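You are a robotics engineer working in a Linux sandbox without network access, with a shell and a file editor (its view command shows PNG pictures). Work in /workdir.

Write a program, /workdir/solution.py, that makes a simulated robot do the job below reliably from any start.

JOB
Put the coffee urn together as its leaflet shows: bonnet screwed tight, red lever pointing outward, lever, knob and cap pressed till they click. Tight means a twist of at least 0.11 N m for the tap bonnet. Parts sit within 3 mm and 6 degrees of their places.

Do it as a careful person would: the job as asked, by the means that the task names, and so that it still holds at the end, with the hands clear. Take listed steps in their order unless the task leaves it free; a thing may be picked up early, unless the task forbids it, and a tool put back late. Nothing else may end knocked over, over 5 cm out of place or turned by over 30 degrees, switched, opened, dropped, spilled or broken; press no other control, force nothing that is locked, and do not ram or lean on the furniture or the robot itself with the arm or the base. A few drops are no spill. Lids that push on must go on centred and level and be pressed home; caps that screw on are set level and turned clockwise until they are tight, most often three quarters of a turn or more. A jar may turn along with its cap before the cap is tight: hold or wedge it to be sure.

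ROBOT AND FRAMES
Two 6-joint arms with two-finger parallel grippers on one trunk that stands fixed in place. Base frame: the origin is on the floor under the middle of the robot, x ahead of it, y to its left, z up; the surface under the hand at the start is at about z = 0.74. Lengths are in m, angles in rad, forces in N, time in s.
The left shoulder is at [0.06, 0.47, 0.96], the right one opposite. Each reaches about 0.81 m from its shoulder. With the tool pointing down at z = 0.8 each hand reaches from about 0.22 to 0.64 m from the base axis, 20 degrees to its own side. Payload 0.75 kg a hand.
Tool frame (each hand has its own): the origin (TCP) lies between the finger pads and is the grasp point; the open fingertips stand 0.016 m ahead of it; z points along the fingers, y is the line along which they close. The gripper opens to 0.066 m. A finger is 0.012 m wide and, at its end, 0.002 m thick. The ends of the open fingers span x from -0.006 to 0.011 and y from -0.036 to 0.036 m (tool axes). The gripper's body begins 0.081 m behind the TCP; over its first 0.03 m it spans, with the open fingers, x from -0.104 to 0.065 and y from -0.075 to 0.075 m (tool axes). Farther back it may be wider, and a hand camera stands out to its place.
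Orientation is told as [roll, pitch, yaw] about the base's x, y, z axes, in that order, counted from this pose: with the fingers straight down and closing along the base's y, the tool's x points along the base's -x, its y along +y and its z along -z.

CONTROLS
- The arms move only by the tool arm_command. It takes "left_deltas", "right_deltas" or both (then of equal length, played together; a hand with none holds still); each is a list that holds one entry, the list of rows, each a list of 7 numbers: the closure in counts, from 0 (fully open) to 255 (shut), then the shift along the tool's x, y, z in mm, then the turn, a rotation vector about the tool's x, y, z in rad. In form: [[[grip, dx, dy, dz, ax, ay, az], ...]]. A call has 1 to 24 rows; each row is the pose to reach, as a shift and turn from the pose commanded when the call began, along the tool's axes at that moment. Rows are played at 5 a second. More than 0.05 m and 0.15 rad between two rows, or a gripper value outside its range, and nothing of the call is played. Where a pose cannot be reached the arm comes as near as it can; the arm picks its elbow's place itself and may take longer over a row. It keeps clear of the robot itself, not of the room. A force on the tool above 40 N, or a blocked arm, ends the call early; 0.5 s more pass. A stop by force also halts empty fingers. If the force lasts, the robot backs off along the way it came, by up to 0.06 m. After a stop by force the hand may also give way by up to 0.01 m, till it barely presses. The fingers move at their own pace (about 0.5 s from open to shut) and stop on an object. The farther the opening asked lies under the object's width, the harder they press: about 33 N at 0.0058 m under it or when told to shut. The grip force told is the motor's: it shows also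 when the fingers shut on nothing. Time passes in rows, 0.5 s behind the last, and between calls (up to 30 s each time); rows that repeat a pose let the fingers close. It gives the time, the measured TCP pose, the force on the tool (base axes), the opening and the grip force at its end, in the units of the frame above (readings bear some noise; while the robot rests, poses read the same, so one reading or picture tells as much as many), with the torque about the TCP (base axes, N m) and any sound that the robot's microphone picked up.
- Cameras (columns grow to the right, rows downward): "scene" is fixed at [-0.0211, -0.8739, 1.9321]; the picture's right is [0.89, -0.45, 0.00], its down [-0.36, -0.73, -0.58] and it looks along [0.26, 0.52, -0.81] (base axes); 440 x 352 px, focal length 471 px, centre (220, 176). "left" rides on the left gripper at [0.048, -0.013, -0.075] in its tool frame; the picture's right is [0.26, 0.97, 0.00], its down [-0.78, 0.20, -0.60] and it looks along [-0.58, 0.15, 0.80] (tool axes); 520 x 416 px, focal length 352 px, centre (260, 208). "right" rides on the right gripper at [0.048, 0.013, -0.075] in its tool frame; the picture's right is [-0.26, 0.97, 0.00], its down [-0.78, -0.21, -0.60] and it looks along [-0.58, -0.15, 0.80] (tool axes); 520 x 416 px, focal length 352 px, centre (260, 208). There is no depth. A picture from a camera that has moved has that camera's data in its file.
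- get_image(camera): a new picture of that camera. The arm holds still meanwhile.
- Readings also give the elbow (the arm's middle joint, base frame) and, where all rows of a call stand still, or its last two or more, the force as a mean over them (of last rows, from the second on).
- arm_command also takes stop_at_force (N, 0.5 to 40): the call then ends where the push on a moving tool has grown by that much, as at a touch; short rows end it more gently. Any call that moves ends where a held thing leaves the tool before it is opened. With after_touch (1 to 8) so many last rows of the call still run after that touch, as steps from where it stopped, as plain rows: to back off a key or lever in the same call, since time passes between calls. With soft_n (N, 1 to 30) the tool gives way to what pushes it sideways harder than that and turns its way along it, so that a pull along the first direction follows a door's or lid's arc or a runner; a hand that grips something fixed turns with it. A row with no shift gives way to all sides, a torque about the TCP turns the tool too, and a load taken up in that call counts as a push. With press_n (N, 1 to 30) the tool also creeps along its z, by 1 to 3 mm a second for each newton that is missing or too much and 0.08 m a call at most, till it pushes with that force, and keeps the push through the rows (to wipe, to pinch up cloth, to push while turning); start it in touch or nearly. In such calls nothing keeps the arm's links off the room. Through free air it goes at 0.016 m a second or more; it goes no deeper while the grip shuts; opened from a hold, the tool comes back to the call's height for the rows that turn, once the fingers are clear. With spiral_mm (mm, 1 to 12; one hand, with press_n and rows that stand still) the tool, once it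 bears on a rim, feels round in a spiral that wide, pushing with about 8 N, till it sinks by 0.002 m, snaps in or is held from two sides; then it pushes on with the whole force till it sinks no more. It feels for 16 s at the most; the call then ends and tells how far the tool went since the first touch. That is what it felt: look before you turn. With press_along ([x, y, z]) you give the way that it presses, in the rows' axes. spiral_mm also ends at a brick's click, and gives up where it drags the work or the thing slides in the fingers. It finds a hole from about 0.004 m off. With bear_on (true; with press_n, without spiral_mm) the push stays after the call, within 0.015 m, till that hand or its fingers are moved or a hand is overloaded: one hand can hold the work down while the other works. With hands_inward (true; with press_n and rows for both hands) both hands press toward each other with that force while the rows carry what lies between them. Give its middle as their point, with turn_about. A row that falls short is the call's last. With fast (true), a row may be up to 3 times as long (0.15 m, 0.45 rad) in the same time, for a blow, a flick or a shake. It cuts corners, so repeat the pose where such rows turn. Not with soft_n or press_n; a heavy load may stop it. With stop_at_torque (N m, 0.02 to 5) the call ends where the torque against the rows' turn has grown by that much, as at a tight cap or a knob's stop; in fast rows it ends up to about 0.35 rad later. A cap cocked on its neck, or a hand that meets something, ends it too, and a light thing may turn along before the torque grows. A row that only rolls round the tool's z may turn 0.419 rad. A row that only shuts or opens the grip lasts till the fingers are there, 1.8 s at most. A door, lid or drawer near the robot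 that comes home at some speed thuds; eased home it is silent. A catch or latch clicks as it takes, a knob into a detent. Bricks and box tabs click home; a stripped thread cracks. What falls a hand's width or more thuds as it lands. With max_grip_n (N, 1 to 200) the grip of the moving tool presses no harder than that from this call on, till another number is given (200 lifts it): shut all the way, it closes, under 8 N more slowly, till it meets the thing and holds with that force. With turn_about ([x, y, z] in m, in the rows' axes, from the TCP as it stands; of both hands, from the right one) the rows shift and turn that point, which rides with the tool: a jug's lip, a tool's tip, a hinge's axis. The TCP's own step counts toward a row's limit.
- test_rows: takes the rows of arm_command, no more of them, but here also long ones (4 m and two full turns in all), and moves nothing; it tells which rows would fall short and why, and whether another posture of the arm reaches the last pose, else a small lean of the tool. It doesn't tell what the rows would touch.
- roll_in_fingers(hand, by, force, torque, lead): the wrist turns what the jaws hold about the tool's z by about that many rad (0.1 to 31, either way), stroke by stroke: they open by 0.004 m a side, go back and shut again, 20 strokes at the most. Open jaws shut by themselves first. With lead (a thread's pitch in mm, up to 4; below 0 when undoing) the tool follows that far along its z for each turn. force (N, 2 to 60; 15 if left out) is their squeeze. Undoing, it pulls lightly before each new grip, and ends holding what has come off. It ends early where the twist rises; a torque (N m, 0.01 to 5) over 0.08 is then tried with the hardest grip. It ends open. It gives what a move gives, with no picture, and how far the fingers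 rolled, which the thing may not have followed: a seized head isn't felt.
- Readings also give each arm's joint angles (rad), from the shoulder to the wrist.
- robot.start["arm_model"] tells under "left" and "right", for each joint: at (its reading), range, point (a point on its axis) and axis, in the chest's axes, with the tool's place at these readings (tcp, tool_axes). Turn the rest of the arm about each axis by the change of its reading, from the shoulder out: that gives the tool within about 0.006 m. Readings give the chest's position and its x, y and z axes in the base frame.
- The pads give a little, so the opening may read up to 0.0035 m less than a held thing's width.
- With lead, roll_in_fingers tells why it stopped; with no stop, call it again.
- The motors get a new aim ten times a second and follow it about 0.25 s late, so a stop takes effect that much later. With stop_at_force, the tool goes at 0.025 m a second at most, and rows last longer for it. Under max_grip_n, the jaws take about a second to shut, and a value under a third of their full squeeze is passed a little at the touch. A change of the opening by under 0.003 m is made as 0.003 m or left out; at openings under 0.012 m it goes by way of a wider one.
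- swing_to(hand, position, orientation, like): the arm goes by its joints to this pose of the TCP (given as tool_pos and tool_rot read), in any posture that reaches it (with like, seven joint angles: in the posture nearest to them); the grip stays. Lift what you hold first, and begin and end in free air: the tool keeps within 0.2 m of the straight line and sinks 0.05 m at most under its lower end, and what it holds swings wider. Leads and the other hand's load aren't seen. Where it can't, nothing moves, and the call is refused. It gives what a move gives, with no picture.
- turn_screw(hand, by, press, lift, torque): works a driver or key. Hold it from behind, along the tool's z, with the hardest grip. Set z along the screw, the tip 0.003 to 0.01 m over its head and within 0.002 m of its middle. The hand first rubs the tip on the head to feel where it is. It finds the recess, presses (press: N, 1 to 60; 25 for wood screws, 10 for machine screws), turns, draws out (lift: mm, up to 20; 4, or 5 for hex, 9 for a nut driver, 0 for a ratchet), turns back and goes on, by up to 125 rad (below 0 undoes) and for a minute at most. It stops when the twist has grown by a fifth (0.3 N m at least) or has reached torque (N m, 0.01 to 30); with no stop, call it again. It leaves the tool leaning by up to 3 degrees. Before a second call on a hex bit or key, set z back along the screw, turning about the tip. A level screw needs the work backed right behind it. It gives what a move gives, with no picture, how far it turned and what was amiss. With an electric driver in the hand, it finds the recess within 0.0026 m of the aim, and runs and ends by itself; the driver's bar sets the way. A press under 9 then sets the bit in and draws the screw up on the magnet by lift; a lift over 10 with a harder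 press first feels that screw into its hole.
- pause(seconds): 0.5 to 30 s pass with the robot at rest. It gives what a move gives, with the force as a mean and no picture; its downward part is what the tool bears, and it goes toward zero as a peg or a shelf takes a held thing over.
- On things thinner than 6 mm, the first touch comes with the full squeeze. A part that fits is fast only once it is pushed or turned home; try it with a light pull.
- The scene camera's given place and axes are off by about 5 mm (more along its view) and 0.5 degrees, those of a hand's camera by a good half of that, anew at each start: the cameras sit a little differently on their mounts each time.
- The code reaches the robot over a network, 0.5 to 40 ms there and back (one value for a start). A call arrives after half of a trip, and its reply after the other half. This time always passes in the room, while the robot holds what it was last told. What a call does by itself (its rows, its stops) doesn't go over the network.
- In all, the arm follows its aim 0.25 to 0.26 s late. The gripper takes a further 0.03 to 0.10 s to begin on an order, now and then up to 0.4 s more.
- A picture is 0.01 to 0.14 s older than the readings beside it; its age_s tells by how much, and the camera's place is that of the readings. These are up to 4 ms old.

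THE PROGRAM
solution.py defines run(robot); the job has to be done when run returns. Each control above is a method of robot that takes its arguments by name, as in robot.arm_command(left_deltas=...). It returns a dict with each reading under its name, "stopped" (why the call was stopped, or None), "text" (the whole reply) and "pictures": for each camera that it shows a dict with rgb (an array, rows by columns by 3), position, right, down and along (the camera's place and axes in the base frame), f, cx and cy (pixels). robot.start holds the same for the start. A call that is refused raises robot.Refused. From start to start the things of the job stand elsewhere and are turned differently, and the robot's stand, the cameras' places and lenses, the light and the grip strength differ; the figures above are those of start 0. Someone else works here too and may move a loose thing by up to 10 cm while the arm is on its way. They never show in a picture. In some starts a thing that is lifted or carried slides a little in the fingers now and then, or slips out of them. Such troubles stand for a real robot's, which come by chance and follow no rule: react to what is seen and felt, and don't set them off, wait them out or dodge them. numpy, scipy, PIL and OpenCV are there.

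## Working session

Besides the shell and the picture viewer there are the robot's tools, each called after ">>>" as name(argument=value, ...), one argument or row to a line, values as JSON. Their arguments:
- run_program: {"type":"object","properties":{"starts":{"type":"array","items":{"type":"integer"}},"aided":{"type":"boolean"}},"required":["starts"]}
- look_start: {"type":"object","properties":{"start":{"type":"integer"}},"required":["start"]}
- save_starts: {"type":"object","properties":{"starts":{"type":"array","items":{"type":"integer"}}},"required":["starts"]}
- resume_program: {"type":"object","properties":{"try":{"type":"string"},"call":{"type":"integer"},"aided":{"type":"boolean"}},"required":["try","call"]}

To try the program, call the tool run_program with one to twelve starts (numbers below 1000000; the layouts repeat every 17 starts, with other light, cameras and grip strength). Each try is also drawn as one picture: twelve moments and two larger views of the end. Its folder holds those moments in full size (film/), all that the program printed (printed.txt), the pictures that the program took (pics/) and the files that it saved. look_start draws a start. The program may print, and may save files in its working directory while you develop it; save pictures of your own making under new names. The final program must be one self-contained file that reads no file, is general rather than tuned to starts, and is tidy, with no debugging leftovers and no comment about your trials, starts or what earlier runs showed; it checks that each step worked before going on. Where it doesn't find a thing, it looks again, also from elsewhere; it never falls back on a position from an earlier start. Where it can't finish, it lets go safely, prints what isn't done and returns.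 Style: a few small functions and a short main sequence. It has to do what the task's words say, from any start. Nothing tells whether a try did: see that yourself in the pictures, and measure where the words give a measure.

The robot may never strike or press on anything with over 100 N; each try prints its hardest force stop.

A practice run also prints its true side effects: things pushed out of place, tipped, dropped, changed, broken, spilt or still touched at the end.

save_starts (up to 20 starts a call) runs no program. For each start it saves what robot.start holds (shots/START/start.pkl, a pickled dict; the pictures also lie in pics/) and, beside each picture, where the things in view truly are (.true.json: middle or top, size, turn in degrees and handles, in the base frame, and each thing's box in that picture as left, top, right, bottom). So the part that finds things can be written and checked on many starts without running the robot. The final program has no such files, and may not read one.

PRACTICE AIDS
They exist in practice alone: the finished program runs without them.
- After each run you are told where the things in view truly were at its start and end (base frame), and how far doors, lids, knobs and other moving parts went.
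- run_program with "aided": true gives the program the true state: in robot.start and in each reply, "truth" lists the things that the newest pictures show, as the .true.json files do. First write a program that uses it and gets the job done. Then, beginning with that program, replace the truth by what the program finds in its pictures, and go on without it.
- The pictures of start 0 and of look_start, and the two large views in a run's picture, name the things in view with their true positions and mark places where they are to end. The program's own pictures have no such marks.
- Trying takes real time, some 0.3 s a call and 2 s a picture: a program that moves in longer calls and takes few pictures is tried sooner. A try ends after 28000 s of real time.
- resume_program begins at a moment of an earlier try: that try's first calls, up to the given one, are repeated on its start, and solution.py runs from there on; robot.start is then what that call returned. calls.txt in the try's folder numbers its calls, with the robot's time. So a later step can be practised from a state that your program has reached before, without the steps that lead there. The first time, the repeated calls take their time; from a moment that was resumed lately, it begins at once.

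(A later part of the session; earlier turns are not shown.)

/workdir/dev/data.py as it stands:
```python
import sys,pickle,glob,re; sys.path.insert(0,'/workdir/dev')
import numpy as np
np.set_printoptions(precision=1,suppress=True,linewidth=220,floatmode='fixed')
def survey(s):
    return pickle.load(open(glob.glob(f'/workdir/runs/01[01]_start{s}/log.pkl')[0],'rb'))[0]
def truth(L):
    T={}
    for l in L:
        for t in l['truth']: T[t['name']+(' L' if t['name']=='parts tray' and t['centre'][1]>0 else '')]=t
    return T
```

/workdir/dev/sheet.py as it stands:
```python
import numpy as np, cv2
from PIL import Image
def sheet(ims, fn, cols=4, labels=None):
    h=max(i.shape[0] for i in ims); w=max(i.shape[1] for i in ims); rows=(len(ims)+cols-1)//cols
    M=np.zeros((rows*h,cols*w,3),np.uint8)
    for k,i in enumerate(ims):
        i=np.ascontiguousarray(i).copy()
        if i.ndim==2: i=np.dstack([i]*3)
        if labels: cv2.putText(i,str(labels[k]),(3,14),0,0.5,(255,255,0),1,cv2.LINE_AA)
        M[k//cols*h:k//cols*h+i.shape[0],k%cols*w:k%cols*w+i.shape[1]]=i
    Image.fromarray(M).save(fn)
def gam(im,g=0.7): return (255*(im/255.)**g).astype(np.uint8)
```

View /workdir/view/a.png

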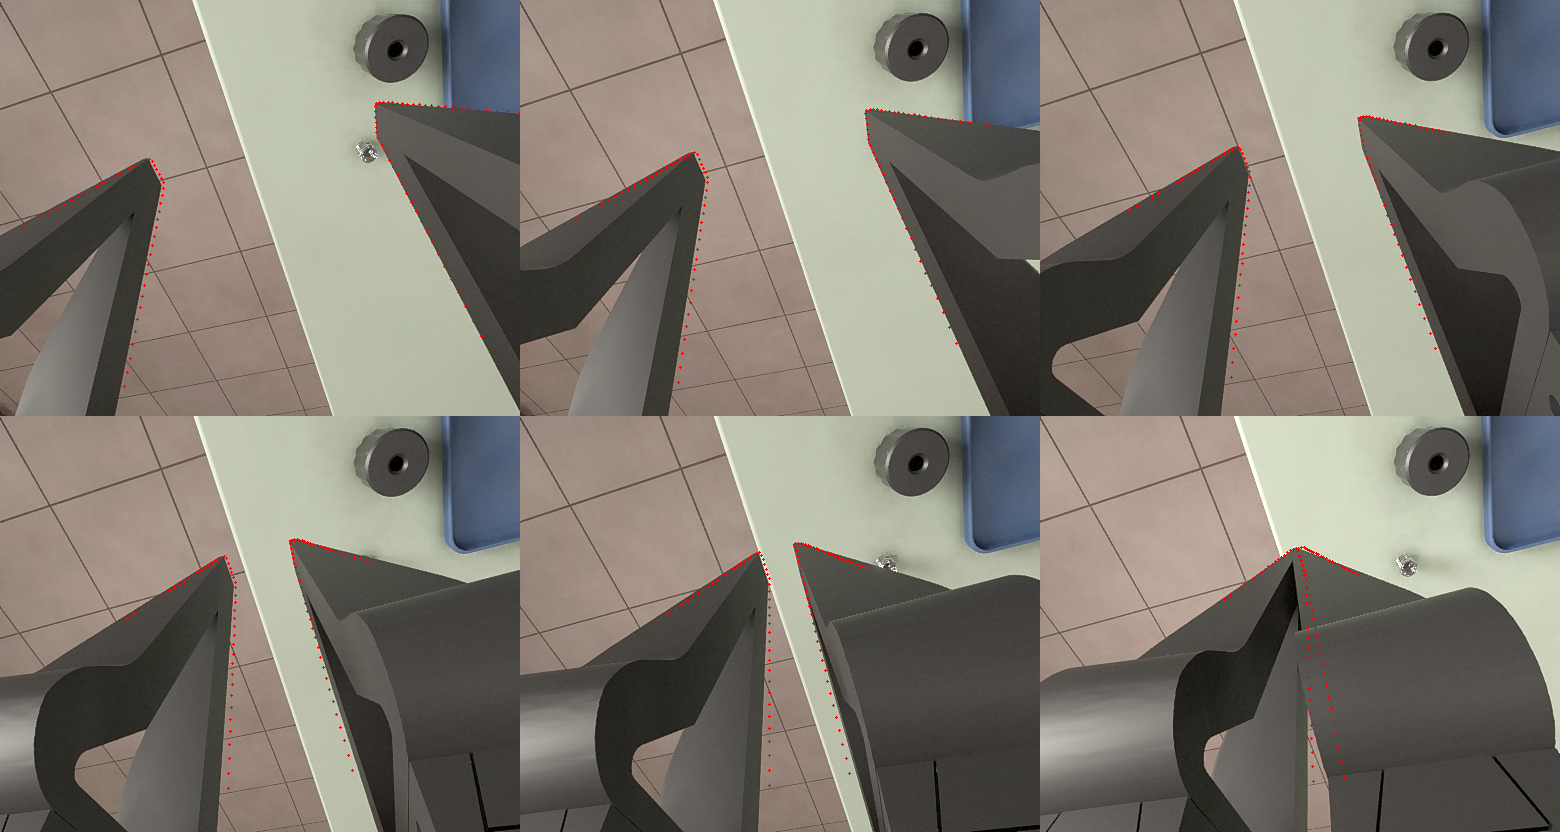

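```bash
mkdir -p /workdir/src; cd /workdir; cat > src/a_kin.py <<'E'
"""Assembles the coffee urn with two arms, guided by the hand cameras."""
import itertools
from dataclasses import dataclass

import cv2
import numpy as np
from scipy.optimize import least_squares
from scipy.spatial.transform import Rotation

MM = 0.001
TABLE = 0.74
UP = np.array([0.0, 0.0, 1.0])
FINGERS_DOWN = np.diag([-1.0, 1.0, -1.0])
JOINT_LOW = np.array([-3.0, -1.75, 0.36, -2.9, 0.28, -2.9])
JOINT_HIGH = np.array([3.0, 1.18, 3.0, 2.9, 2.13, 2.9])


class Trouble(Exception):
    """A step did not work out."""


# ---------------------------------------------------------------- geometry

def rot(vector):
    return cv2.Rodrigues(np.asarray(vector, float))[0]


def rotvec(R):
    return Rotation.from_matrix(R).as_rotvec()


def rot_y(a):
    return rot([0, a, 0])


def rot_z(a):
    return rot([0, 0, a])


def wrap(a):
    return (a + np.pi) % (2 * np.pi) - np.pi


def norm(v):
    return np.linalg.norm(v, axis=-1)


def unit(v):
    return v / (norm(v)[..., None] + 1e-12)


def bearing(v):
    return np.arctan2(v[1], v[0])


class Pose:
    """A rigid frame. `a @ b` chains frames and `a + v` shifts one."""

    def __init__(self, p=(0, 0, 0), R=np.eye(3)):
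        self.p, self.R = np.array(p, float), R

    def __matmul__(self, other):
        return Pose(self.out(other.p), self.R @ other.R)

    def __add__(self, shift):
        return Pose(self.p + shift, self.R)

    def inv(self):
        return Pose(-self.p @ self.R, self.R.T)

    def out(self, points):
        return points @ self.R.T + self.p

    def into(self, points):
        return (points - self.p) @ self.R

    def nudged(self, twist):
        return Pose(self.p + twist[:3], rot(twist[3:]) @ self.R)

    def twist_to(self, other):
        return np.r_[other.p - self.p, rotvec(other.R @ self.R.T)]

    def turned(self, angle, centre):
        return Pose(centre, rot_z(angle)) @ (self + -centre)

    @property
    def axis(self):
        return self.R[:, 2]

    @property
    def yaw(self):
        return bearing(self.R[:, 0])

    @property
    def lean(self):
        return np.arccos(np.clip(self.R[2, 2], -1, 1))


def hand_pose(p, heading, tilt):
    """Fingers down at p, their tips leaning by tilt toward the heading."""
    return Pose(p, rot_z(heading) @ rot_y(-tilt) @ FINGERS_DOWN)


# -------------------------------------------------------------- kinematics

def shoulder(side):
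    return np.array([0.06, 0.47 * side, 0.96])


def links(side, q):
    """The tool's pose, and each joint's axis and place. side: 1 left, -1 right."""
    waist = rot_z(-side * q[0])
    upper = waist @ rot_y(q[1])
    fore = upper @ rot_y(q[2])
    rolled = fore @ rot_z(-side * q[3])
    tool = rolled @ rot_y(q[4]) @ rot_z(-side * q[5])
    top = shoulder(side)
    elbow = top + upper @ [0.05955, 0, 0.3]
    wrist = elbow + 0.3 * fore[:, 2]
    axes = [-side * UP, waist[:, 1], waist[:, 1], -side * fore[:, 2], rolled[:, 1], -side * tool[:, 2]]
    places = [top, top, elbow, wrist, wrist, wrist]
    return Pose(wrist + 0.1997 * tool[:, 2], tool), np.array(axes), np.array(places)


def forward(side, q):
    return links(side, q)[0]


def jacobian(side, q):
    tool, axes, places = links(side, q)
    return np.c_[np.cross(axes, tool.p - places), axes].T


def inverse(side, pose):
    """Joint angles for a pose, with the elbow up; out of reach, the arm is stretched."""
    wrist = pose.p - 0.1997 * pose.axis - shoulder(side)
    upper, fore, crook = np.hypot(0.05955, 0.3), 0.3, np.arctan2(0.05955, 0.3)
    bend = np.arccos(np.clip((wrist @ wrist - upper**2 - fore**2) / (2 * upper * fore), -1, 1))
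    lift = np.arctan2(norm(wrist[:2]), wrist[2]) - np.arctan2(fore * np.sin(bend), upper + fore * np.cos(bend))
    M = (rot_z(bearing(wrist)) @ rot_y(lift + bend)).T @ pose.R
    return np.array([-side * bearing(wrist), lift - crook, bend + crook, -side * bearing(M[:, 2]),
                     np.arccos(np.clip(M[2, 2], -1, 1)), -side * np.arctan2(M[2, 1], -M[2, 0])])


def joint_room(side, pose):
    """How far (rad) the joints stay from the ends of their useful range at this pose."""
    q = inverse(side, pose)
    return min((q - JOINT_LOW).min(), (JOINT_HIGH - q).min())


def sag_and_friction(side, q):
    """How far each joint rests off its aim under gravity, and the half width of its friction band."""
    tool, axes, places = links(side, q)
    masses = [(0.8, places[1:3].mean(0), 2), (0.9, places[2:4].mean(0), 3), (0.9, tool.out(np.array([-0.012, 0, -0.115])), 6)]
    load = sum((np.cross(centre - places, -9.81 * mass * UP) * axes).sum(1) * (np.arange(6) < joints) for mass, centre, joints in masses)
    sag = load * [0, 2.4, 1.9, 5, 5, 5]
    friction = [1.8, 2.3, 8, 5, 4.3, 4] + np.abs(load) * [0, 1.4, 0, 0, 0, 0]
    return sag / 1000, friction / 1000
E
cat > src/b_view.py <<'E'


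# ---------------------------------------------------------------- pictures

def nominal_mount(side):
    along, right = np.array([-0.5767, 0.1528 * side, 0.8025]), np.array([0.2561 * side, 0.9666, 0])
    return Pose([0.0481, -0.0129 * side, -0.075], Rotation.from_matrix(np.c_[right, np.cross(along, right), along]).as_matrix())


def finger_outline(sign, width):
    """A finger's silhouette in the tool frame: root, three corners of the tip, root."""
    corners = np.array([(24.6, 24.3, -55), (7.5, 1.8, 16), (7.5, 0, 16), (-2.1, 0, 16), (-22.1, 4.2, -55)])
    return (corners * MM + [0, width / 2, 0]) * [1, sign, 1]


def sample(image, pixels):
    """Interpolated values of an image, with its channels along the last axis."""
    flat = pixels.reshape(-1, 2).astype(np.float32)
    padded = np.pad(flat, ((0, 1024 - len(flat) % 1024), (0, 0))).reshape(-1, 1024, 2)
    values = cv2.remap(image, padded, None, cv2.INTER_LINEAR)
    return values.reshape(padded.size // 2, -1)[:len(flat)].reshape(pixels.shape[:-1] + (values.size * 2 // padded.size,))


class View:
    """A hand camera's picture with the readings that go with it."""

    def __init__(self, arm, picture):
        self.arm, self.read, self.q, self.width = arm, arm.read, arm.q, arm.width
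        self.rgb, self.f = picture["rgb"], picture["f"]
        self.centre = np.array([picture["cx"], picture["cy"]]) - 0.5
        smooth = cv2.GaussianBlur(np.sqrt(self.rgb.astype(np.float32) + 4), (0, 0), 0.8) * 8
        self.slopes = cv2.Sobel(smooth, -1, 1, 0, ksize=1), cv2.Sobel(smooth, -1, 0, 1, ksize=1)
        self.place()
        self.mask_fingers()

    def place(self):
        self.tool = self.arm.corrected(self.read, self.q)
        self.camera = self.tool @ self.arm.mount

    def mask_fingers(self):
        hidden = np.zeros(self.rgb.shape[:2], np.uint8)
        for sign in (-1, 1):
            outline = finger_outline(sign, self.width)
            rear = np.array([(38, 0, -50), (38, 60, -50), (-30, 2, -72), (-30, 60, -72)]) * MM
            solid = np.r_[outline, (rear + [0, self.width / 2, 0]) * [1, sign, 1]]
            pixels = self.pixels(self.tool.out(solid)).round().astype(np.int32)
            for corners in (pixels[:5], pixels[[0, 4, 5, 6, 7, 8]]):
                cv2.fillConvexPoly(hidden, cv2.convexHull(corners), 1)
        self.clear = 1 - cv2.dilate(hidden, np.ones((7, 7)))
        self.clear[:3] = self.clear[-3:] = self.clear[:, :3] = self.clear[:, -3:] = 0

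    def pixels(self, points):
        local = self.camera.into(points)
        return self.centre + self.f * local[..., :2] / np.maximum(local[..., 2:], 1e-3)

    def on_level(self, pixels, z):
        """Where the rays through these pixels meet the height z."""
        rays = np.c_[(pixels - self.centre) / self.f, np.ones(len(pixels))] @ self.camera.R.T
        return self.camera.p + rays * (z - self.camera.p[2]) / np.minimum(rays[:, 2:], -1e-3)

    def shows(self, pixels):
        return sample(self.clear, pixels)[..., 0] > 0

    def normals(self, points, tangents):
        pixels = self.pixels(points)
        along = unit(self.pixels(points + 1e-4 * tangents) - pixels)
        return pixels, along[..., ::-1] * [-1, 1]

    def edge_strength(self, pixels, normals):
        """How much more the picture changes across an edge than along it."""
        gx, gy = (sample(slope, pixels) for slope in self.slopes)
        nx, ny = normals[..., :1].astype(np.float32), normals[..., 1:].astype(np.float32)
        return np.maximum(norm(gx * nx + gy * ny) - norm(gx * ny - gy * nx), 0) / np.sqrt(3)

    def nearest_edges(self, pixels, normals, reach):
        """Distance along each normal to the likeliest edge, and a weight for it."""
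        steps = np.arange(-reach - 0.5, reach + 0.51, 0.5)
        strength = self.edge_strength(pixels[:, None] + normals[:, None] * steps[:, None], normals[:, None])
        before, here, after = strength[:, :-2], strength[:, 1:-1], strength[:, 2:]
        score = ((here >= before) & (here > after)) * here / (here + 4) * np.exp(-1.4 * (steps[1:-1] / reach) ** 2)
        best = np.arange(len(pixels)), score.argmax(1)
        a, b, c = before[best], here[best], after[best]
        distance = steps[1:-1][best[1]] + 0.25 * np.clip((a - c) / np.minimum(a - 2 * b + c, -1e-6), -1, 1)
        return distance, (score[best] > 0) * (b / (b + 4)) ** 2 / (1 + (distance / (0.3 * reach)) ** 2)


# ------------------------------------------------------------- calibration

def calibrate_mount(arm, views):
    """Places the camera on the hand so that the open fingers appear where they do."""
    brightest = cv2.GaussianBlur(np.max([view.rgb for view in views], 0)[..., 1], (0, 0), 0.7)
    dark = (brightest < 0.65 * np.median(brightest[:80])).astype(np.uint8)
    outside, inside = (cv2.distanceTransform(part, cv2.DIST_L2, 5) for part in (1 - dark, dark))
    distance = cv2.GaussianBlur(outside - inside + (dark - 0.5).astype(np.float32), (0, 0), 1)
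    points = []
    for sign in (-1, 1):
        root, outer, inner, far, far_root = finger_outline(sign, arm.width)
        points += [np.linspace(outer, 0.55 * outer + 0.45 * root, 14), np.linspace(inner, far, 8)[1:-1],
                   np.linspace(far, 0.5 * (far + far_root), 14)]
    points, view = np.vstack(points), views[0]

    def misfit(shift):
        arm.mount = nominal_mount(arm.side) + shift * MM
        view.place()
        return np.r_[sample(distance, view.pixels(view.tool.out(points)))[:, 0], shift / 3]

    starts = [np.array(shift, float) for shift in itertools.product((-4, 4), repeat=3)]
    fits = [least_squares(misfit, start, loss="cauchy", diff_step=0.03) for start in starts]
    misfit(min(fits, key=lambda result: result.cost).x)


def blueness(rgb):
    red, green, blue = cv2.GaussianBlur(rgb.astype(np.float32) + 6, (0, 0), 0.7).transpose(2, 0, 1)
    return np.log(blue / green), np.log(green / red)


def tray_border(view):
    """Pixels where the blue tray meets the green table."""
    blue, green = blueness(view.rgb)
    tray = cv2.morphologyEx(((blue > 0.1) & (green > 0.05)).astype(np.uint8), cv2.MORPH_OPEN, np.ones((3, 3)))
    table = cv2.erode(((blue < 0) & (green > 0)).astype(np.uint8), np.ones((5, 5)))
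    near = cv2.dilate(table, np.ones((11, 11))) & cv2.dilate(cv2.erode(tray, np.ones((9, 9))), np.ones((15, 15)))
    rims = cv2.findContours(tray, cv2.RETR_EXTERNAL, cv2.CHAIN_APPROX_NONE)[0]
    pixels = np.vstack([np.zeros((0, 2), int)] + [rim[::3, 0] for rim in rims if len(rim) > 150])
    pixels = pixels[near[pixels[:, 1], pixels[:, 0]] > 0].astype(float)
    ground = view.on_level(pixels, TABLE)
    return pixels[view.shows(pixels) & (ground[:, 1] * view.arm.side > 0) & (norm(ground - view.camera.p) < 0.6)]


def outside_tray(tray, points):
    """Signed distance of points from a tray's outline, seen from above."""
    beyond = np.abs(tray.into(points)[..., :2]) - [0.1505, 0.1205]
    return norm(np.maximum(beyond, 0)) + np.minimum(beyond.max(-1), 0) - 0.012


def calibrate_arm(arm, views):
    """Finds the joints' zero errors that make all views agree on the tray. Returns the tray's pose."""
    borders = [tray_border(view) for view in views]
    if sum(len(border) > 30 for border in borders) < 3:
        raise Trouble("a tray is not in view")
    mount = arm.mount
    spread = np.r_[0.004, 0.01, 0.015, 0.03, 0.03, 0.03, [0.005] * 3, [0.0007] * 3]

    def misfit(x):
        arm.zero, arm.mount = x[:6] * spread[:6], mount.nudged(np.roll(x[6:12] * spread[6:], 3))
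        tray, errors = Pose([*x[12:14], TABLE], rot_z(x[14])), []
        for view, border in zip(views, borders):
            view.place()
            errors.append(np.min([outside_tray(tray, view.on_level(border, TABLE + z)) for z in (0.002, 0.012)], 0))
        return np.concatenate(errors) / MM

    ground = np.vstack([view.on_level(border, TABLE) for view, border in zip(views, borders)])
    x = np.r_[np.zeros(12), np.percentile(ground[:, :2], (3, 97), axis=0).mean(0), 0]
    for scale in (20, 8, 3, 1):
        def robust(x):
            error = misfit(x) / scale
            return np.r_[0.25 * np.sign(error) * np.sqrt(np.log1p(error**2)), x[:12]]
        x = least_squares(robust, x, x_scale=np.r_[np.ones(12), 0.01, 0.01, 0.03], max_nfev=15).x
    arm.errors = misfit(x)
    return Pose([*x[12:14], TABLE], rot_z(x[14]))
E
cat > dev/off.py <<'E'
from data import *; from sheet import *
import glob,time
def load(*parts):
    g=sys._getframe(1).f_globals
    for f in sorted(glob.glob('/workdir/src/*.py')):
        if f.split('/')[-1][0] in parts[0]: exec(compile(open(f).read(),f,'exec'),g)
load('ab')
class FakeArm:
    def __init__(s,name):
        s.name=name;s.side=1 if name=='left' else -1;s.zero=np.zeros(6);s.mount=nominal_mount(s.side)
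    def take(s,r):
        n=s.name;s.read=Pose(r[n+'_tool_pos'],Rotation.from_euler('xyz',r[n+'_tool_rot']).as_matrix()@FINGERS_DOWN);s.q=np.delete(r[n+'_joint angles'],2);s.width=r[n+'_gripper_width']
    def corrected(s,read,q): return forward(s.side,q+s.zero)@forward(s.side,q).inv()@read
def views_of(L,arm):
    V=[]
    for l in L:
        if l['arm']==arm.name: arm.take(l['r']);V.append(View(arm,l['pic']))
    return V
def dots(im,uv,col=(255,255,0),scale=1,rad=0):
    for u,v in uv:
        if abs(u)<5000 and abs(v)<5000: cv2.circle(im,(int(round((u+.5)*scale-.5)),int(round((v+.5)*scale-.5))),rad,col,-1)
E
cat > dev/t_cal.py <<'E'
from off import *
out={}
for s in range(17,34):
    L=survey(s);T=truth(L)
    for n in('right','left'):
        a=FakeArm(n);V=views_of(L,a);t0=time.time();calibrate_mount(a,V);m=(a.mount.p-nominal_mount(a.side).p)*1e3
        for v in V: v.place();v.mask_fingers()
        tray=calibrate_arm(a,V);t=T['parts tray'+(' L' if n=='left' else '')]
        print(s,n[0],'mount',m,'zero',a.zero*57.3,'tray',(tray.p[:2]-t['centre'][:2])*1e3,'%.1f'%(tray.yaw*57.3-90-t['yaw']),'res %.2f in %.2f'%(np.median(abs(a.errors)),(abs(a.errors)<2).mean()),len(a.errors),'%.1fs'%(time.time()-t0))
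        out[s,n]=(a.zero,a.mount.p,a.mount.R,tray.p,tray.R)
        if s==int(sys.argv[1]):
            ims=[]
            for v in V:
                im=gam(v.rgb);im[v.clear==0]//=2;dots(im,tray_border(v),(255,0,0),1,1);ims.append(cv2.resize(im,None,fx=.75,fy=.75,interpolation=cv2.INTER_AREA))
            sheet(ims,f'view/{n}.png',4)
pickle.dump(out,open('dev/cal.pkl','wb'))
E
cd dev; ln -sfn ../view view; ln -sfn . dev; python3 t_cal.py 18
```

```text
17 r mount [ 2.6  0.9 -1.5] zero [-0.0 -0.6  0.1 -1.6  1.3  0.2] tray [-2.4 -5.0] -0.4 res 0.59 in 0.90 1151 1.1s
17 l mount [-0.5  3.9 -1.3] zero [-0.0 -0.3 -0.2 -0.8 -1.6  1.9] tray [8.0 1.4] 0.2 res 0.38 in 0.99 1091 1.2s
18 r mount [ 1.8 -0.1 -0.4] zero [-0.0 -0.5 -0.0 -4.8  1.2  1.6] tray [ -0.9 -13.4] -1.4 res 0.57 in 0.97 1004 1.3s
18 l mount [-2.5  0.1  2.4] zero [-0.0 -0.3 -0.3  0.2  0.4 -0.9] tray [ 1.8 -1.7] -0.3 res 0.42 in 0.92 1178 1.2s
19 r mount [-1.4 -0.8 -0.9] zero [-0.0 -0.2  0.1  0.9 -0.0  1.0] tray [-1.1  1.1] 0.4 res 0.60 in 0.95 1124 1.3s
19 l mount [ 2.4  0.6 -2.9] zero [-0.0 -0.2 -0.1  2.2  1.3 -1.2] tray [-2.6 -7.2] 0.1 res 0.63 in 0.91 1172 1.5s
20 r mount [2.7 0.3 1.3] zero [-0.0 -0.2 -0.4  5.2 -1.1 -0.3] tray [ 5.6 12.8] 1.6 res 0.41 in 0.98 1059 1.2s
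20 l mount [ 4.0 -1.0 -6.5] zero [-0.0 -0.7  0.2  4.1  0.4  0.8] tray [ -4.6 -12.5] -1.1 res 0.40 in 0.93 1070 1.3s
21 r mount [-2.2  1.2 -0.4] zero [-0.0 -0.3 -0.1  1.6 -2.4  4.2] tray [8.4 2.5] 0.5 res 0.39 in 0.98 1061 1.1s
21 l mount [-2.1  0.7 -3.1] zero [-0.0  0.0 -0.6  1.4  0.0 -2.5] tray [ 3.4 -3.3] -0.5 res 0.35 in 1.00 1085 1.2sTraceback (most recent call last):
  File "/workdir/dev/t_cal.py", line 8, in <module>
    tray=calibrate_arm(a,V);t=T['parts tray'+(' L' if n=='left' else '')]
  File "/workdir/src/b_view.py", line 140, in calibrate_arm
    raise Trouble("a tray is not in view")
off.Trouble: a tray is not in view
```

```bash
cd /workdir/dev; cat > t2.py <<'E'
from off import *
for s in range(17,34):
    L=survey(s);T=truth(L);o=[]
    for n in('right','left'):
        a=FakeArm(n);V=views_of(L,a);t=T['parts tray'+(' L' if n=='left' else '')];tr=Pose(t['centre'],rot_z(np.radians(t['yaw']+90)))
        g=np.stack(np.meshgrid(np.arange(5,515,6.),np.arange(5,411,6.)),-1).reshape(-1,2);A=[];B=[]
        for v in V:
            d=outside_tray(tr,v.on_level(g,TABLE));c=sample(v.rgb,g).astype(float);ok=v.shows(g)
            A.append(c[ok&(d<-.02)]);B.append(c[ok&(d>.02)&(d<.06)])
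        A=np.median(np.vstack(A),0);B=np.median(np.vstack(B),0)
        o.append('%s %s  %.2f %.2f | %.2f %.2f'%(A.astype(int),B.astype(int),np.log(A[2]/A[1]),np.log(A[1]/A[0]),np.log(B[2]/B[1]),np.log(B[1]/B[0])))
    print(s,'    '.join(o))
E
python3 t2.py
```

```text
17 [ 62  78 106] [147 162 146]  0.31 0.23 | -0.10 0.10    [49 57 73] [101 103  89]  0.25 0.15 | -0.15 0.02
18 [59 71 94] [150 160 142]  0.28 0.19 | -0.12 0.06    [ 88  92 110] [148 159 139]  0.18 0.04 | -0.13 0.07
19 [61 73 96] [144 153 135]  0.27 0.18 | -0.13 0.06    [ 83  92 112] [142 153 132]  0.20 0.10 | -0.15 0.07
20 [ 76  89 117] [174 179 155]  0.27 0.16 | -0.14 0.03    [106 108 124] [167 173 145]  0.14 0.02 | -0.18 0.04
21 [ 74  91 125] [171 180 164]  0.32 0.21 | -0.09 0.05    [ 73  86 114] [153 161 145]  0.28 0.16 | -0.10 0.05
22 [61 67 82] [150 147 123]  0.20 0.09 | -0.18 -0.02    [64 74 95] [133 137 116]  0.25 0.15 | -0.17 0.03
23 [ 67  84 115] [147 162 147]  0.31 0.23 | -0.10 0.10    [131 133 151] [170 189 172]  0.13 0.02 | -0.09 0.11
24 [62 73 96] [140 142 125]  0.27 0.16 | -0.13 0.01    [75 81 98] [133 137 120]  0.19 0.08 | -0.13 0.03
25 [62 68 87] [150 149 128]  0.25 0.09 | -0.15 -0.01    [81 81 95] [153 148 122]  0.15 0.01 | -0.19 -0.03
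26 [58 69 91] [136 142 123]  0.28 0.17 | -0.14 0.04    [68 73 89] [130 128 106]  0.20 0.07 | -0.19 -0.02
27 [58 65 79] [137 138 110]  0.20 0.11 | -0.23 0.01    [64 74 87] [127 132 108]  0.16 0.15 | -0.20 0.04
28 [65 74 94] [156 159 135]  0.24 0.13 | -0.16 0.02    [ 72  88 106] [131 137 121]  0.19 0.20 | -0.12 0.04
29 [59 68 88] [152 156 133]  0.26 0.14 | -0.16 0.03    [61 76 99] [144 155 133]  0.26 0.22 | -0.15 0.07
30 [63 72 91] [155 157 134]  0.23 0.13 | -0.16 0.01    [ 87  95 120] [175 170 143]  0.23 0.09 | -0.17 -0.03
31 [ 73  86 118] [160 165 151]  0.32 0.16 | -0.09 0.03    [ 75  89 117] [149 157 143]  0.27 0.17 | -0.09 0.05
32 [ 80  96 129] [192 201 181]  0.30 0.18 | -0.10 0.05    [ 77  87 112] [152 158 140]  0.25 0.12 | -0.12 0.04
33 [59 67 85] [141 143 120]  0.24 0.13 | -0.18 0.01    [ 80  91 114] [162 165 138]  0.23 0.13 | -0.18 0.02
```

```bash
cd /workdir; python3 - <<'E'
s=open('src/b_view.py').read()
a=s.index('def blueness');b=s.index('def outside_tray')
s=s[:a]+'''def calibrate_colour(arm, views):
    """Learns how the bare table looks to this camera."""
    grid = np.mgrid[10:510:8, 10:400:8].reshape(2, -1).T.astype(float)
    colours = []
    for view in views:
        x, y, _ = view.on_level(grid, TABLE).T
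        colours.append(sample(view.rgb, grid[view.shows(grid) & (x > 0.2) & (x < 0.7) & (np.abs(y) < 0.5)]))
    colours = np.vstack(colours) + 6.0
    arm.table_colour = np.median(colours[colours[:, 2] < 0.98 * colours[:, 1]], 0)


def tray_border(view):
    """Pixels where the blue tray meets the green table."""
    _, blue, red = view.tints().transpose(2, 0, 1)
    tray = cv2.morphologyEx((blue > 0.2).astype(np.uint8), cv2.MORPH_OPEN, np.ones((3, 3)))
    table = cv2.erode((np.hypot(blue, red) < 0.07).astype(np.uint8), np.ones((5, 5)))
    near = cv2.dilate(table, np.ones((11, 11))) & cv2.dilate(cv2.erode(tray, np.ones((9, 9))), np.ones((15, 15)))
    rims = cv2.findContours(tray, cv2.RETR_EXTERNAL, cv2.CHAIN_APPROX_NONE)[0]
    pixels = np.vstack([np.zeros((0, 2), int)] + [rim[::3, 0] for rim in rims if len(rim) > 150])
    pixels = pixels[near[pixels[:, 1], pixels[:, 0]] > 0].astype(float)
    ground = view.on_level(pixels, TABLE)
    return pixels[view.shows(pixels) & (ground[:, 1] * view.arm.side > 0) & (norm(ground - view.camera.p) < 0.6)]


'''+s[b:]
s=s.replace('''    def pixels(self, points):''','''    def tints(self):
        """Brightness, blueness and redness of each pixel, all relative to the table's."""
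        logs = np.log(cv2.GaussianBlur(self.rgb.astype(np.float32) + 6, (0, 0), 0.7) / self.arm.table_colour)
        return (logs @ [[0, 0, 1], [1, -1, -1], [0, 1, 0]]).astype(np.float32)

    def pixels(self, points):''')
open('src/b_view.py','w').write(s)
E
cd dev; cat > t3.py <<'E'
from off import *
R=[];Q=[]
for s in range(17,34):
    L=survey(s);T=truth(L)
    for n in('right','left'):
        a=FakeArm(n);V=views_of(L,a);calibrate_mount(a,V);calibrate_colour(a,V)
        for v in V: v.place();v.mask_fingers()
        m0=a.mount;tray0=calibrate_arm(a,V);t=T['parts tray'+(' L' if n=='left' else '')];B=[tray_border(v) for v in V];e0=a.errors;z0=a.zero.copy()
        tray=Pose(t['centre'],rot_z(np.radians(t['yaw']+90)))
        sp=np.r_[[.03]*6,[.005]*3,[.001]*3,[.01]*3,[.01]*3]
        def mis(x):
            x=x*sp;a.zero=x[:6];a.mount=m0.nudged(np.r_[x[9:12],x[6:9]]);E=[]
            for v,b in zip(V,B):
                v.place();A=links(a.side,v.q)[1];F=np.c_[A[3],A[4],np.cross(A[3],A[4])]
                v.camera=v.camera+x[12:15]+F@x[15:18]
                E.append(np.min([outside_tray(tray,v.on_level(b,TABLE+z)) for z in(.002,.012)],0))
            return np.concatenate(E)/MM
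        x=np.r_[z0/.03,np.zeros(12)]
        for sc in(10,3,1):
            def rob(x):
                e=mis(x)/sc;return np.r_[.25*np.sign(e)*np.sqrt(np.log1p(e*e)),x]
            x=least_squares(rob,x,max_nfev=20).x
        e=mis(x);x=x*sp;R.append(x)
        tcp=np.array([v.camera.p-v.camera.R@a.mount.R.T@a.mount.p-v.read.p for v in V])*1e3
        print(s,n[0],'zero',x[:6]*57.3,'base',x[12:15]*1e3,'fore',x[15:]*1e3,'tcp',tcp.mean(0),tcp.std(0),'res %.2f %.2f'%(np.median(abs(e0)),np.median(abs(e))))
R=np.array(R);np.set_printoptions(precision=2)
print(np.corrcoef(R[:,[0,1,2,3,4,5,12,13,14,15,16,17]].T))
E
python3 t3.py
```

```text
17 r zero [ 0.4 -0.1  0.3 -1.6  0.9  0.2] base [2.7 1.8 5.7] fore [ 1.5  0.8 -1.8] tcp [ 1.0 -1.2  3.5] [0.9 1.1 1.4] res 0.51 0.37
17 l zero [ 0.2 -0.5 -0.1 -0.8 -1.6  1.8] base [-6.4  0.8 -0.9] fore [ 1.0 -1.5  1.6] tcp [-2.6 -1.0  0.6] [0.8 1.3 1.3] res 0.35 0.34
18 r zero [ 1.3 -0.1  0.2 -4.9  0.9  1.7] base [2.9 4.4 4.3] fore [ 2.4  1.5 -2.0] tcp [ 4.1 -1.6  3.0] [2.3 2.4 3.9] res 0.54 0.40
18 l zero [-0.3 -0.4 -0.2  0.1  0.5 -0.9] base [-3.1  0.1  1.2] fore [-2.0 -1.6  1.7] tcp [-2.7  0.0  2.7] [0.3 0.4 1.1] res 0.38 0.34
19 r zero [-0.4 -0.1  0.5  0.9 -0.3  1.0] base [0.0 3.3 0.2] fore [ 1.2 -2.4  2.0] tcp [1.1 1.8 0.1] [0.8 0.9 0.4] res 0.55 0.44
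19 l zero [ 0.0 -0.6  0.3  1.9  1.7 -1.2] base [ 1.7  6.6 -1.8] fore [-5.5 -1.1 -2.2] tcp [-2.7  0.5  2.7] [1.9 1.4 3.0] res 0.57 0.32
20 r zero [-1.6  0.2 -0.3  5.2 -1.2 -0.3] base [-7.0 -2.5  3.4] fore [ 1.0 -0.4 -1.5] tcp [-3.6  5.8  2.1] [3.0 2.8 4.5] res 0.36 0.31
20 l zero [-1.1 -1.2  0.4  3.9  0.6  0.9] base [-0.6  4.5 -2.6] fore [-1.8 -0.0  0.8] tcp [-5.3  0.1  2.6] [2.0 2.1 4.8] res 0.37 0.35
21 r zero [-0.5 -0.6  0.0  1.6 -2.3  4.2] base [-10.7   1.4  -1.8] fore [ 1.4 -0.5  1.0] tcp [-3.8  5.7  1.8] [1.4 2.3 2.5] res 0.39 0.36
21 l zero [-0.5  0.0 -0.7  1.4  0.1 -2.5] base [-3.9  0.1  0.1] fore [0.7 0.3 1.3] tcp [-3.1 -1.6  2.1] [0.6 0.8 1.2] res 0.36 0.34
22 r zero [ 1.8 -1.0  0.1 -6.5  0.6 -1.2] base [-3.0  9.5 -7.8] fore [ 4.3 -1.0  2.4] tcp [2.8 0.7 1.7] [3.4 3.1 5.3] res 0.58 0.45
22 l zero [-0.9 -0.5  0.6  3.3 -2.1 -1.1] base [-7.3  3.9 -1.4] fore [-1.6  0.7 -4.0] tcp [-3.5 -2.7  2.0] [2.3 2.2 3.4] res 0.59 0.43
23 r zero [-0.4  0.6 -0.4  1.2 -1.8 -1.2] base [-9.2  0.8  4.7] fore [ 2.4  0.3 -0.6] tcp [-0.6  6.0  1.3] [1.5 2.7 1.7] res 0.39 0.32
23 l zero [ 0.1 -0.4  0.0  0.8 -0.7  2.1] base [-5.7  2.7  0.8] fore [-3.5  0.9  1.1] tcp [-1.8 -1.3  1.9] [1.3 1.2 1.4] res 0.35 0.30
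24 r zero [-1.0 -0.1  0.1  3.4  0.4  1.2] base [ 0.8 -1.2  3.5] fore [ 1.0 -0.7 -1.5] tcp [-1.4  2.1  2.5] [1.6 1.6 2.9] res 0.36 0.33
24 l zero [-0.6 -0.8  0.4  0.6 -0.7 -1.5] base [-7.1 -2.7  0.4] fore [-2.6  0.3  0.7] tcp [-4.0 -2.1  2.0] [0.8 1.2 1.7] res 0.42 0.35
25 r zero [-0.4 -1.6  0.8 -0.1 -0.0 -3.5] base [-4.4  5.4 -9.8] fore [5.5 0.2 2.7] tcp [-2.4  3.4 -1.5] [0.9 1.1 3.1] res 0.56 0.38
25 l zero [ 0.3 -0.7  0.3 -0.5  0.3 -1.7] base [-1.3  2.9 -2.4] fore [-2.6 -2.6 -1.6] tcp [-2.5  0.4  1.9] [0.8 0.7 1.5] res 0.47 0.43
26 r zero [-0.4 -0.7  0.5  1.0 -0.7 -2.5] base [-0.7 -1.4  2.8] fore [-0.6  2.0 -3.2] tcp [-2.8  0.2  1.4] [1.1 1.0 2.2] res 0.41 0.32
26 l zero [-0.3 -0.5  0.3  1.3  0.4 -0.7] base [-1.0  2.2  1.9] fore [-2.1 -1.0  1.9] tcp [-3.1 -0.1  1.6] [1.0 0.8 2.1] res 0.41 0.33
27 r zero [-1.3 -0.2  0.4  3.9 -0.5 -3.3] base [ 0.1 -1.6  2.7] fore [ 0.1 -0.2 -0.9] tcp [-1.4  2.4  1.0] [2.1 2.1 3.5] res 0.33 0.29
27 l zero [-0.4 -0.4 -0.1  2.4  1.4  3.6] base [2.1 4.6 0.5] fore [-2.1 -1.2  0.5] tcp [-2.7  0.0  3.0] [1.5 1.5 2.9] res 0.34 0.29
28 r zero [ 1.0 -0.3  0.0 -3.7  0.0  0.5] base [-2.8  1.7  0.3] fore [ 2.1  1.2 -1.8] tcp [ 0.4 -1.7  0.9] [1.6 2.0 2.7] res 0.42 0.29
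28 l zero [ 1.1 -0.3  0.0 -5.5  1.2  6.9] base [ 2.9 -5.0  2.5] fore [ 0.5 -3.3  4.3] tcp [1.7 3.9 2.0] [2.9 2.3 3.8] res 0.55 0.39
29 r zero [ 1.5 -0.5  0.2 -5.0  1.1 -0.5] base [ 4.6  2.6 -2.3] fore [-0.2  1.5 -0.2] tcp [ 2.4 -4.0  1.0] [2.6 2.5 3.7] res 0.38 0.38
29 l zero [ 0.2  0.2 -0.8 -0.1 -3.1  2.6] base [-15.4  -0.1  -0.1] fore [-0.1  0.4 -0.6] tcp [-3.4 -5.9  2.2] [1.7 3.6 2.5] res 0.34 0.32
30 r zero [-0.2 -0.5  0.2  1.1  2.6 -1.4] base [ 4.0 -2.1 -1.0] fore [3.4 0.3 0.8] tcp [-2.7 -2.6  3.0] [0.7 2.0 2.4] res 0.40 0.28
30 l zero [-1.8 -0.2  0.5  5.5 -0.8  4.2] base [-4.5  2.4  3.8] fore [-2.6  0.3  0.4] tcp [-3.8 -4.3  2.3] [3.0 2.9 4.9] res 0.38 0.37
31 r zero [-0.9  0.1  0.0  3.2 -0.9  5.0] base [-5.2 -3.3  6.5] fore [ 2.6  0.1 -1.6] tcp [-2.2  3.1  3.5] [2.2 1.7 2.8] res 0.47 0.35
31 l zero [ 0.1 -0.8  0.5 -0.5  0.7 -1.4] base [ 2.7 -0.2  0.2] fore [-0.4 -1.1  1.5] tcp [-1.4  1.8  1.9] [0.5 1.3 1.5] res 0.35 0.35
32 r zero [ 0.0 -0.7 -0.0 -0.7  0.9 -0.5] base [-3.7  1.6 -9.5] fore [6.3 1.4 3.9] tcp [-0.9  2.1 -1.6] [0.5 1.2 1.6] res 0.45 0.33
32 l zero [-0.1 -0.8  0.6  0.4  0.3  2.1] base [-5.1  0.9 -5.0] fore [-8.4  0.6 -3.1] tcp [-1.3 -0.8 -0.8] [0.6 1.2 2.2] res 0.67 0.45
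33 r zero [-0.2 -0.5  1.1  0.4 -0.8 -1.5] base [-0.5  0.8  4.9] fore [ 3.1 -0.3 -0.4] tcp [0.4 1.0 2.0] [0.7 0.3 1.3] res 0.46 0.36
33 l zero [ 0.4 -0.6  0.0 -1.3  1.1 -0.6] base [ 1.9  0.9 -1.5] fore [-1.0 -1.8  1.4] tcp [-1.1  2.3  1.4] [0.6 1.2 1.2] res 0.33 0.29
[[ 1.00 -0.16 -0.07 -0.97  0.36  0.03  0.31  0.31 -0.28  0.18 -0.04  0.18]
 [-0.16  1.00 -0.59  0.18 -0.30  0.29 -0.18 -0.40  0.71  0.07  0.04 -0.26]
 [-0.07 -0.59  1.00  0.03  0.21 -0.24  0.39  0.22 -0.11 -0.11  0.04 -0.16]
 [-0.97  0.18  0.03  1.00 -0.33 -0.03 -0.29 -0.21  0.27 -0.28  0.04 -0.28]
 [ 0.36 -0.30  0.21 -0.33  1.00 -0.13  0.86  0.16 -0.20 -0.02 -0.16  0.23]
 [ 0.03  0.29 -0.24 -0.03 -0.13  1.00 -0.14 -0.19  0.27 -0.14 -0.21  0.12]
 [ 0.31 -0.18  0.39 -0.29  0.86 -0.14  1.00  0.08  0.10  0.00 -0.18  0.07]
 [ 0.31 -0.40  0.22 -0.21  0.16 -0.19  0.08  1.00 -0.50 -0.03  0.04  0.01]
 [-0.28  0.71 -0.11  0.27 -0.20  0.27  0.10 -0.50  1.00 -0.10  0.01 -0.38]
 [ 0.18  0.07 -0.11 -0.28 -0.02 -0.14  0.00 -0.03 -0.10  1.00  0.14  0.36]
 [-0.04  0.04  0.04  0.04 -0.16 -0.21 -0.18  0.04  0.01  0.14  1.00 -0.43]
 [ 0.18 -0.26 -0.16 -0.28  0.23  0.12  0.07  0.01 -0.38  0.36 -0.43  1.00]]
```

```bash
cd /workdir
python3 - <<'E'
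import sys,pickle; sys.path.insert(0,'dev')
from ba import *
L=pickle.load(open('runs/006_start0/log.pkl','rb'));O,cams,masks,S,C=pickle.load(open('dev/ba1.pkl','rb'))
ims=[];lab=[]
for i,(l,c) in enumerate(zip(L,cams)):
    P=np.array([.274,-.238,.754]);u,v=c.px(P);d=(P-c.p)@c.R[:,2]
    if 0<d<.3 and 0<u<520 and 0<v<416 and not masks[l['arm']][int(v),int(u)]:
        r=int(352*.04/d);M=np.array([[-200/r,0,200+u*200/r],[0,-200/r,200+v*200/r]]);ims.append(cv2.warpAffine(gam(l['pic']['rgb']),M,(400,400),flags=cv2.INTER_CUBIC));lab.append((i,round(d,3)))
print(lab);sheet(ims[:8],'view/a.png',4,lab)
E
```

```text
[(0, np.float64(0.151)), (7, np.float64(0.282))]
```

View /workdir/view/a.png

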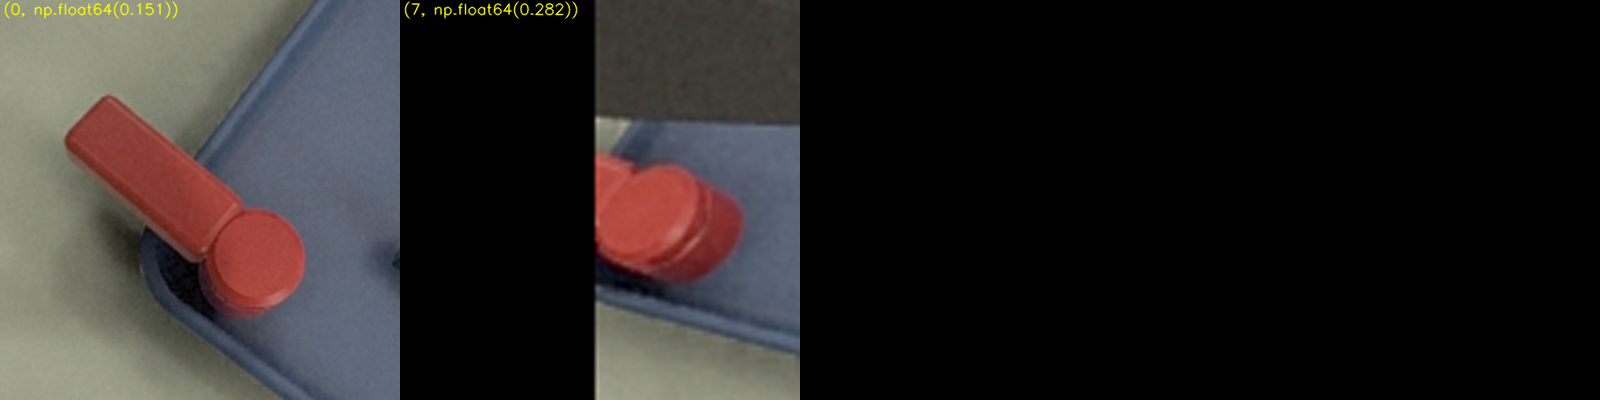

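```bash
cd /workdir; python3 - <<'E'
s=open('src/b_view.py').read()
a=s.index('def calibrate_arm')
s=s[:a]+'''def calibrate_arm(arm, views):
    """Finds the joints' zero errors that make all views agree on the tray. Returns the tray's pose."""
    borders = [tray_border(view) for view in views]
    if sum(len(border) > 30 for border in borders) < 3:
        raise Trouble("a tray is not in view")
    mount = arm.mount
    spread = np.r_[0.02, 0.007, 0.007, [0.04] * 3, [0.0007] * 3, [0.005] * 3, 0.008, 0.003]

    def misfit(x):
        arm.zero, twist, shift = np.split(x[3:] * spread, [6, 12])
        arm.mount, arm.shift = mount.nudged(twist), np.r_[shift, 0]
        tray, errors = Pose([x[0], x[1], TABLE], rot_z(x[2])), []
        for view, border in zip(views, borders):
            view.place()
            errors.append(np.min([outside_tray(tray, view.on_level(border, TABLE + z)) for z in (0.002, 0.012)], 0))
        return np.concatenate(errors) + 0.0004, tray

    def cost(x, scale):
        errors = misfit(x)[0] / scale
        tool_error = np.mean([view.tool.p - view.read.p for view in views], 0)[:2] - [-0.0015, 0]
        return np.r_[0.25 * np.sign(errors) * np.sqrt(np.log1p(errors**2)), x[3:], tool_error / 0.003]

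    ground = np.vstack([view.on_level(border, TABLE) for view, border in zip(views, borders)])
    x = np.r_[np.percentile(ground[:, :2], (3, 97), axis=0).mean(0), np.zeros(15)]
    for scale in (0.02, 0.008, 0.003, 0.001):
        x = least_squares(cost, x, args=[scale], x_scale=np.r_[0.01, 0.01, 0.03, np.ones(14)], max_nfev=15).x
    errors, tray = misfit(x)
    if np.mean(np.abs(errors) < 0.002) < 0.6:
        raise Trouble("the views disagree about a tray")
    return tray
'''
open('src/b_view.py','w').write(s)
s=open('dev/off.py').read()
s=s.replace("s.zero=np.zeros(6);","s.zero=np.zeros(6);s.shift=np.zeros(3);").replace(".inv()@read",".inv()@read+s.shift").replace("load('ab')","load('abc')")
s+='''
def calibrated(L,n):
    a=FakeArm(n);V=views_of(L,a);calibrate_mount(a,V);calibrate_colour(a,V)
    for v in V: v.place();v.mask_fingers()
    return a,V,calibrate_arm(a,V)
def cached(s):
    import os
    L=survey(s);fn=f'/tmp/cal{s}.pkl';out={}
    if not os.path.exists(fn):
        d={}
        for n in('right','left'):
            a,V,t=calibrated(L,n);d[n]=(a.zero,a.shift,a.mount.p,a.mount.R,a.table_colour,t.p,t.R)
        pickle.dump(d,open(fn,'wb'))
    for n,d in pickle.load(open(fn,'rb')).items():
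        a=FakeArm(n);a.zero,a.shift,a.mount,a.table_colour=d[0],d[1],Pose(d[2],d[3]),d[4];out[n]=(a,views_of(L,a),Pose(d[5],d[6]))
    return out,truth(L)
'''
open('dev/off.py','w').write(s)
E
cd dev; cat > t4.py <<'E'
from off import *
O={'right':[],'left':[]};E=[]
for s in range(17,34):
    C,T=cached(s)
    for n,(a,V,tray) in C.items():
        t=T['parts tray'+(' L' if n=='left' else '')];E.append(np.r_[(tray.p[:2]-t['centre'][:2])*1e3,tray.yaw*57.3-90-t['yaw'],np.mean([v.tool.p-v.read.p for v in V],0)*1e3,a.zero*57.3])
        gy,gx=np.meshgrid(np.arange(.15,-.15,-.0005),np.arange(.18,-.18,-.0005));P=tray.out(np.dstack([gx,gy,0*gx+.008]))
        for v in V:
            uv=v.pixels(P);im=sample(v.rgb,uv)*(170/a.table_colour);im[~v.shows(uv)]=np.nan
            if s%2 or n=='right': O[n].append(im.astype(np.float16))
E=np.array(E);print(E[::2].mean(0),E[1::2].mean(0));print(E.std(0),abs(E).max(0))
import warnings;warnings.simplefilter('ignore')
sheet([np.clip(np.nan_to_num(np.vstack([np.nanmedian(np.array([o[k:k+60] for o in O[n]],np.float32),0) for k in range(0,720,60)]))*1.8,0,255).astype(np.uint8) for n in O],'view/a.png',2)
E
time python3 t4.py
```

```text
[-1.0 -0.8  0.0 -1.3  0.1  1.0 -0.0 -0.1 -0.0  0.0 -0.0 -0.1] [ 0.7  0.1  0.1 -1.3 -0.5  1.3 -0.3 -0.2 -0.0  0.8 -0.1  0.8]
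[2.4 1.9 0.4 0.5 1.4 1.0 1.1 0.2 0.2 2.9 1.2 2.4] [6.0 5.2 1.1 2.3 2.7 2.8 2.3 0.6 0.5 6.4 3.3 7.1]
real	0m54.480s
user	1m23.578s
sys	0m1.166s
```

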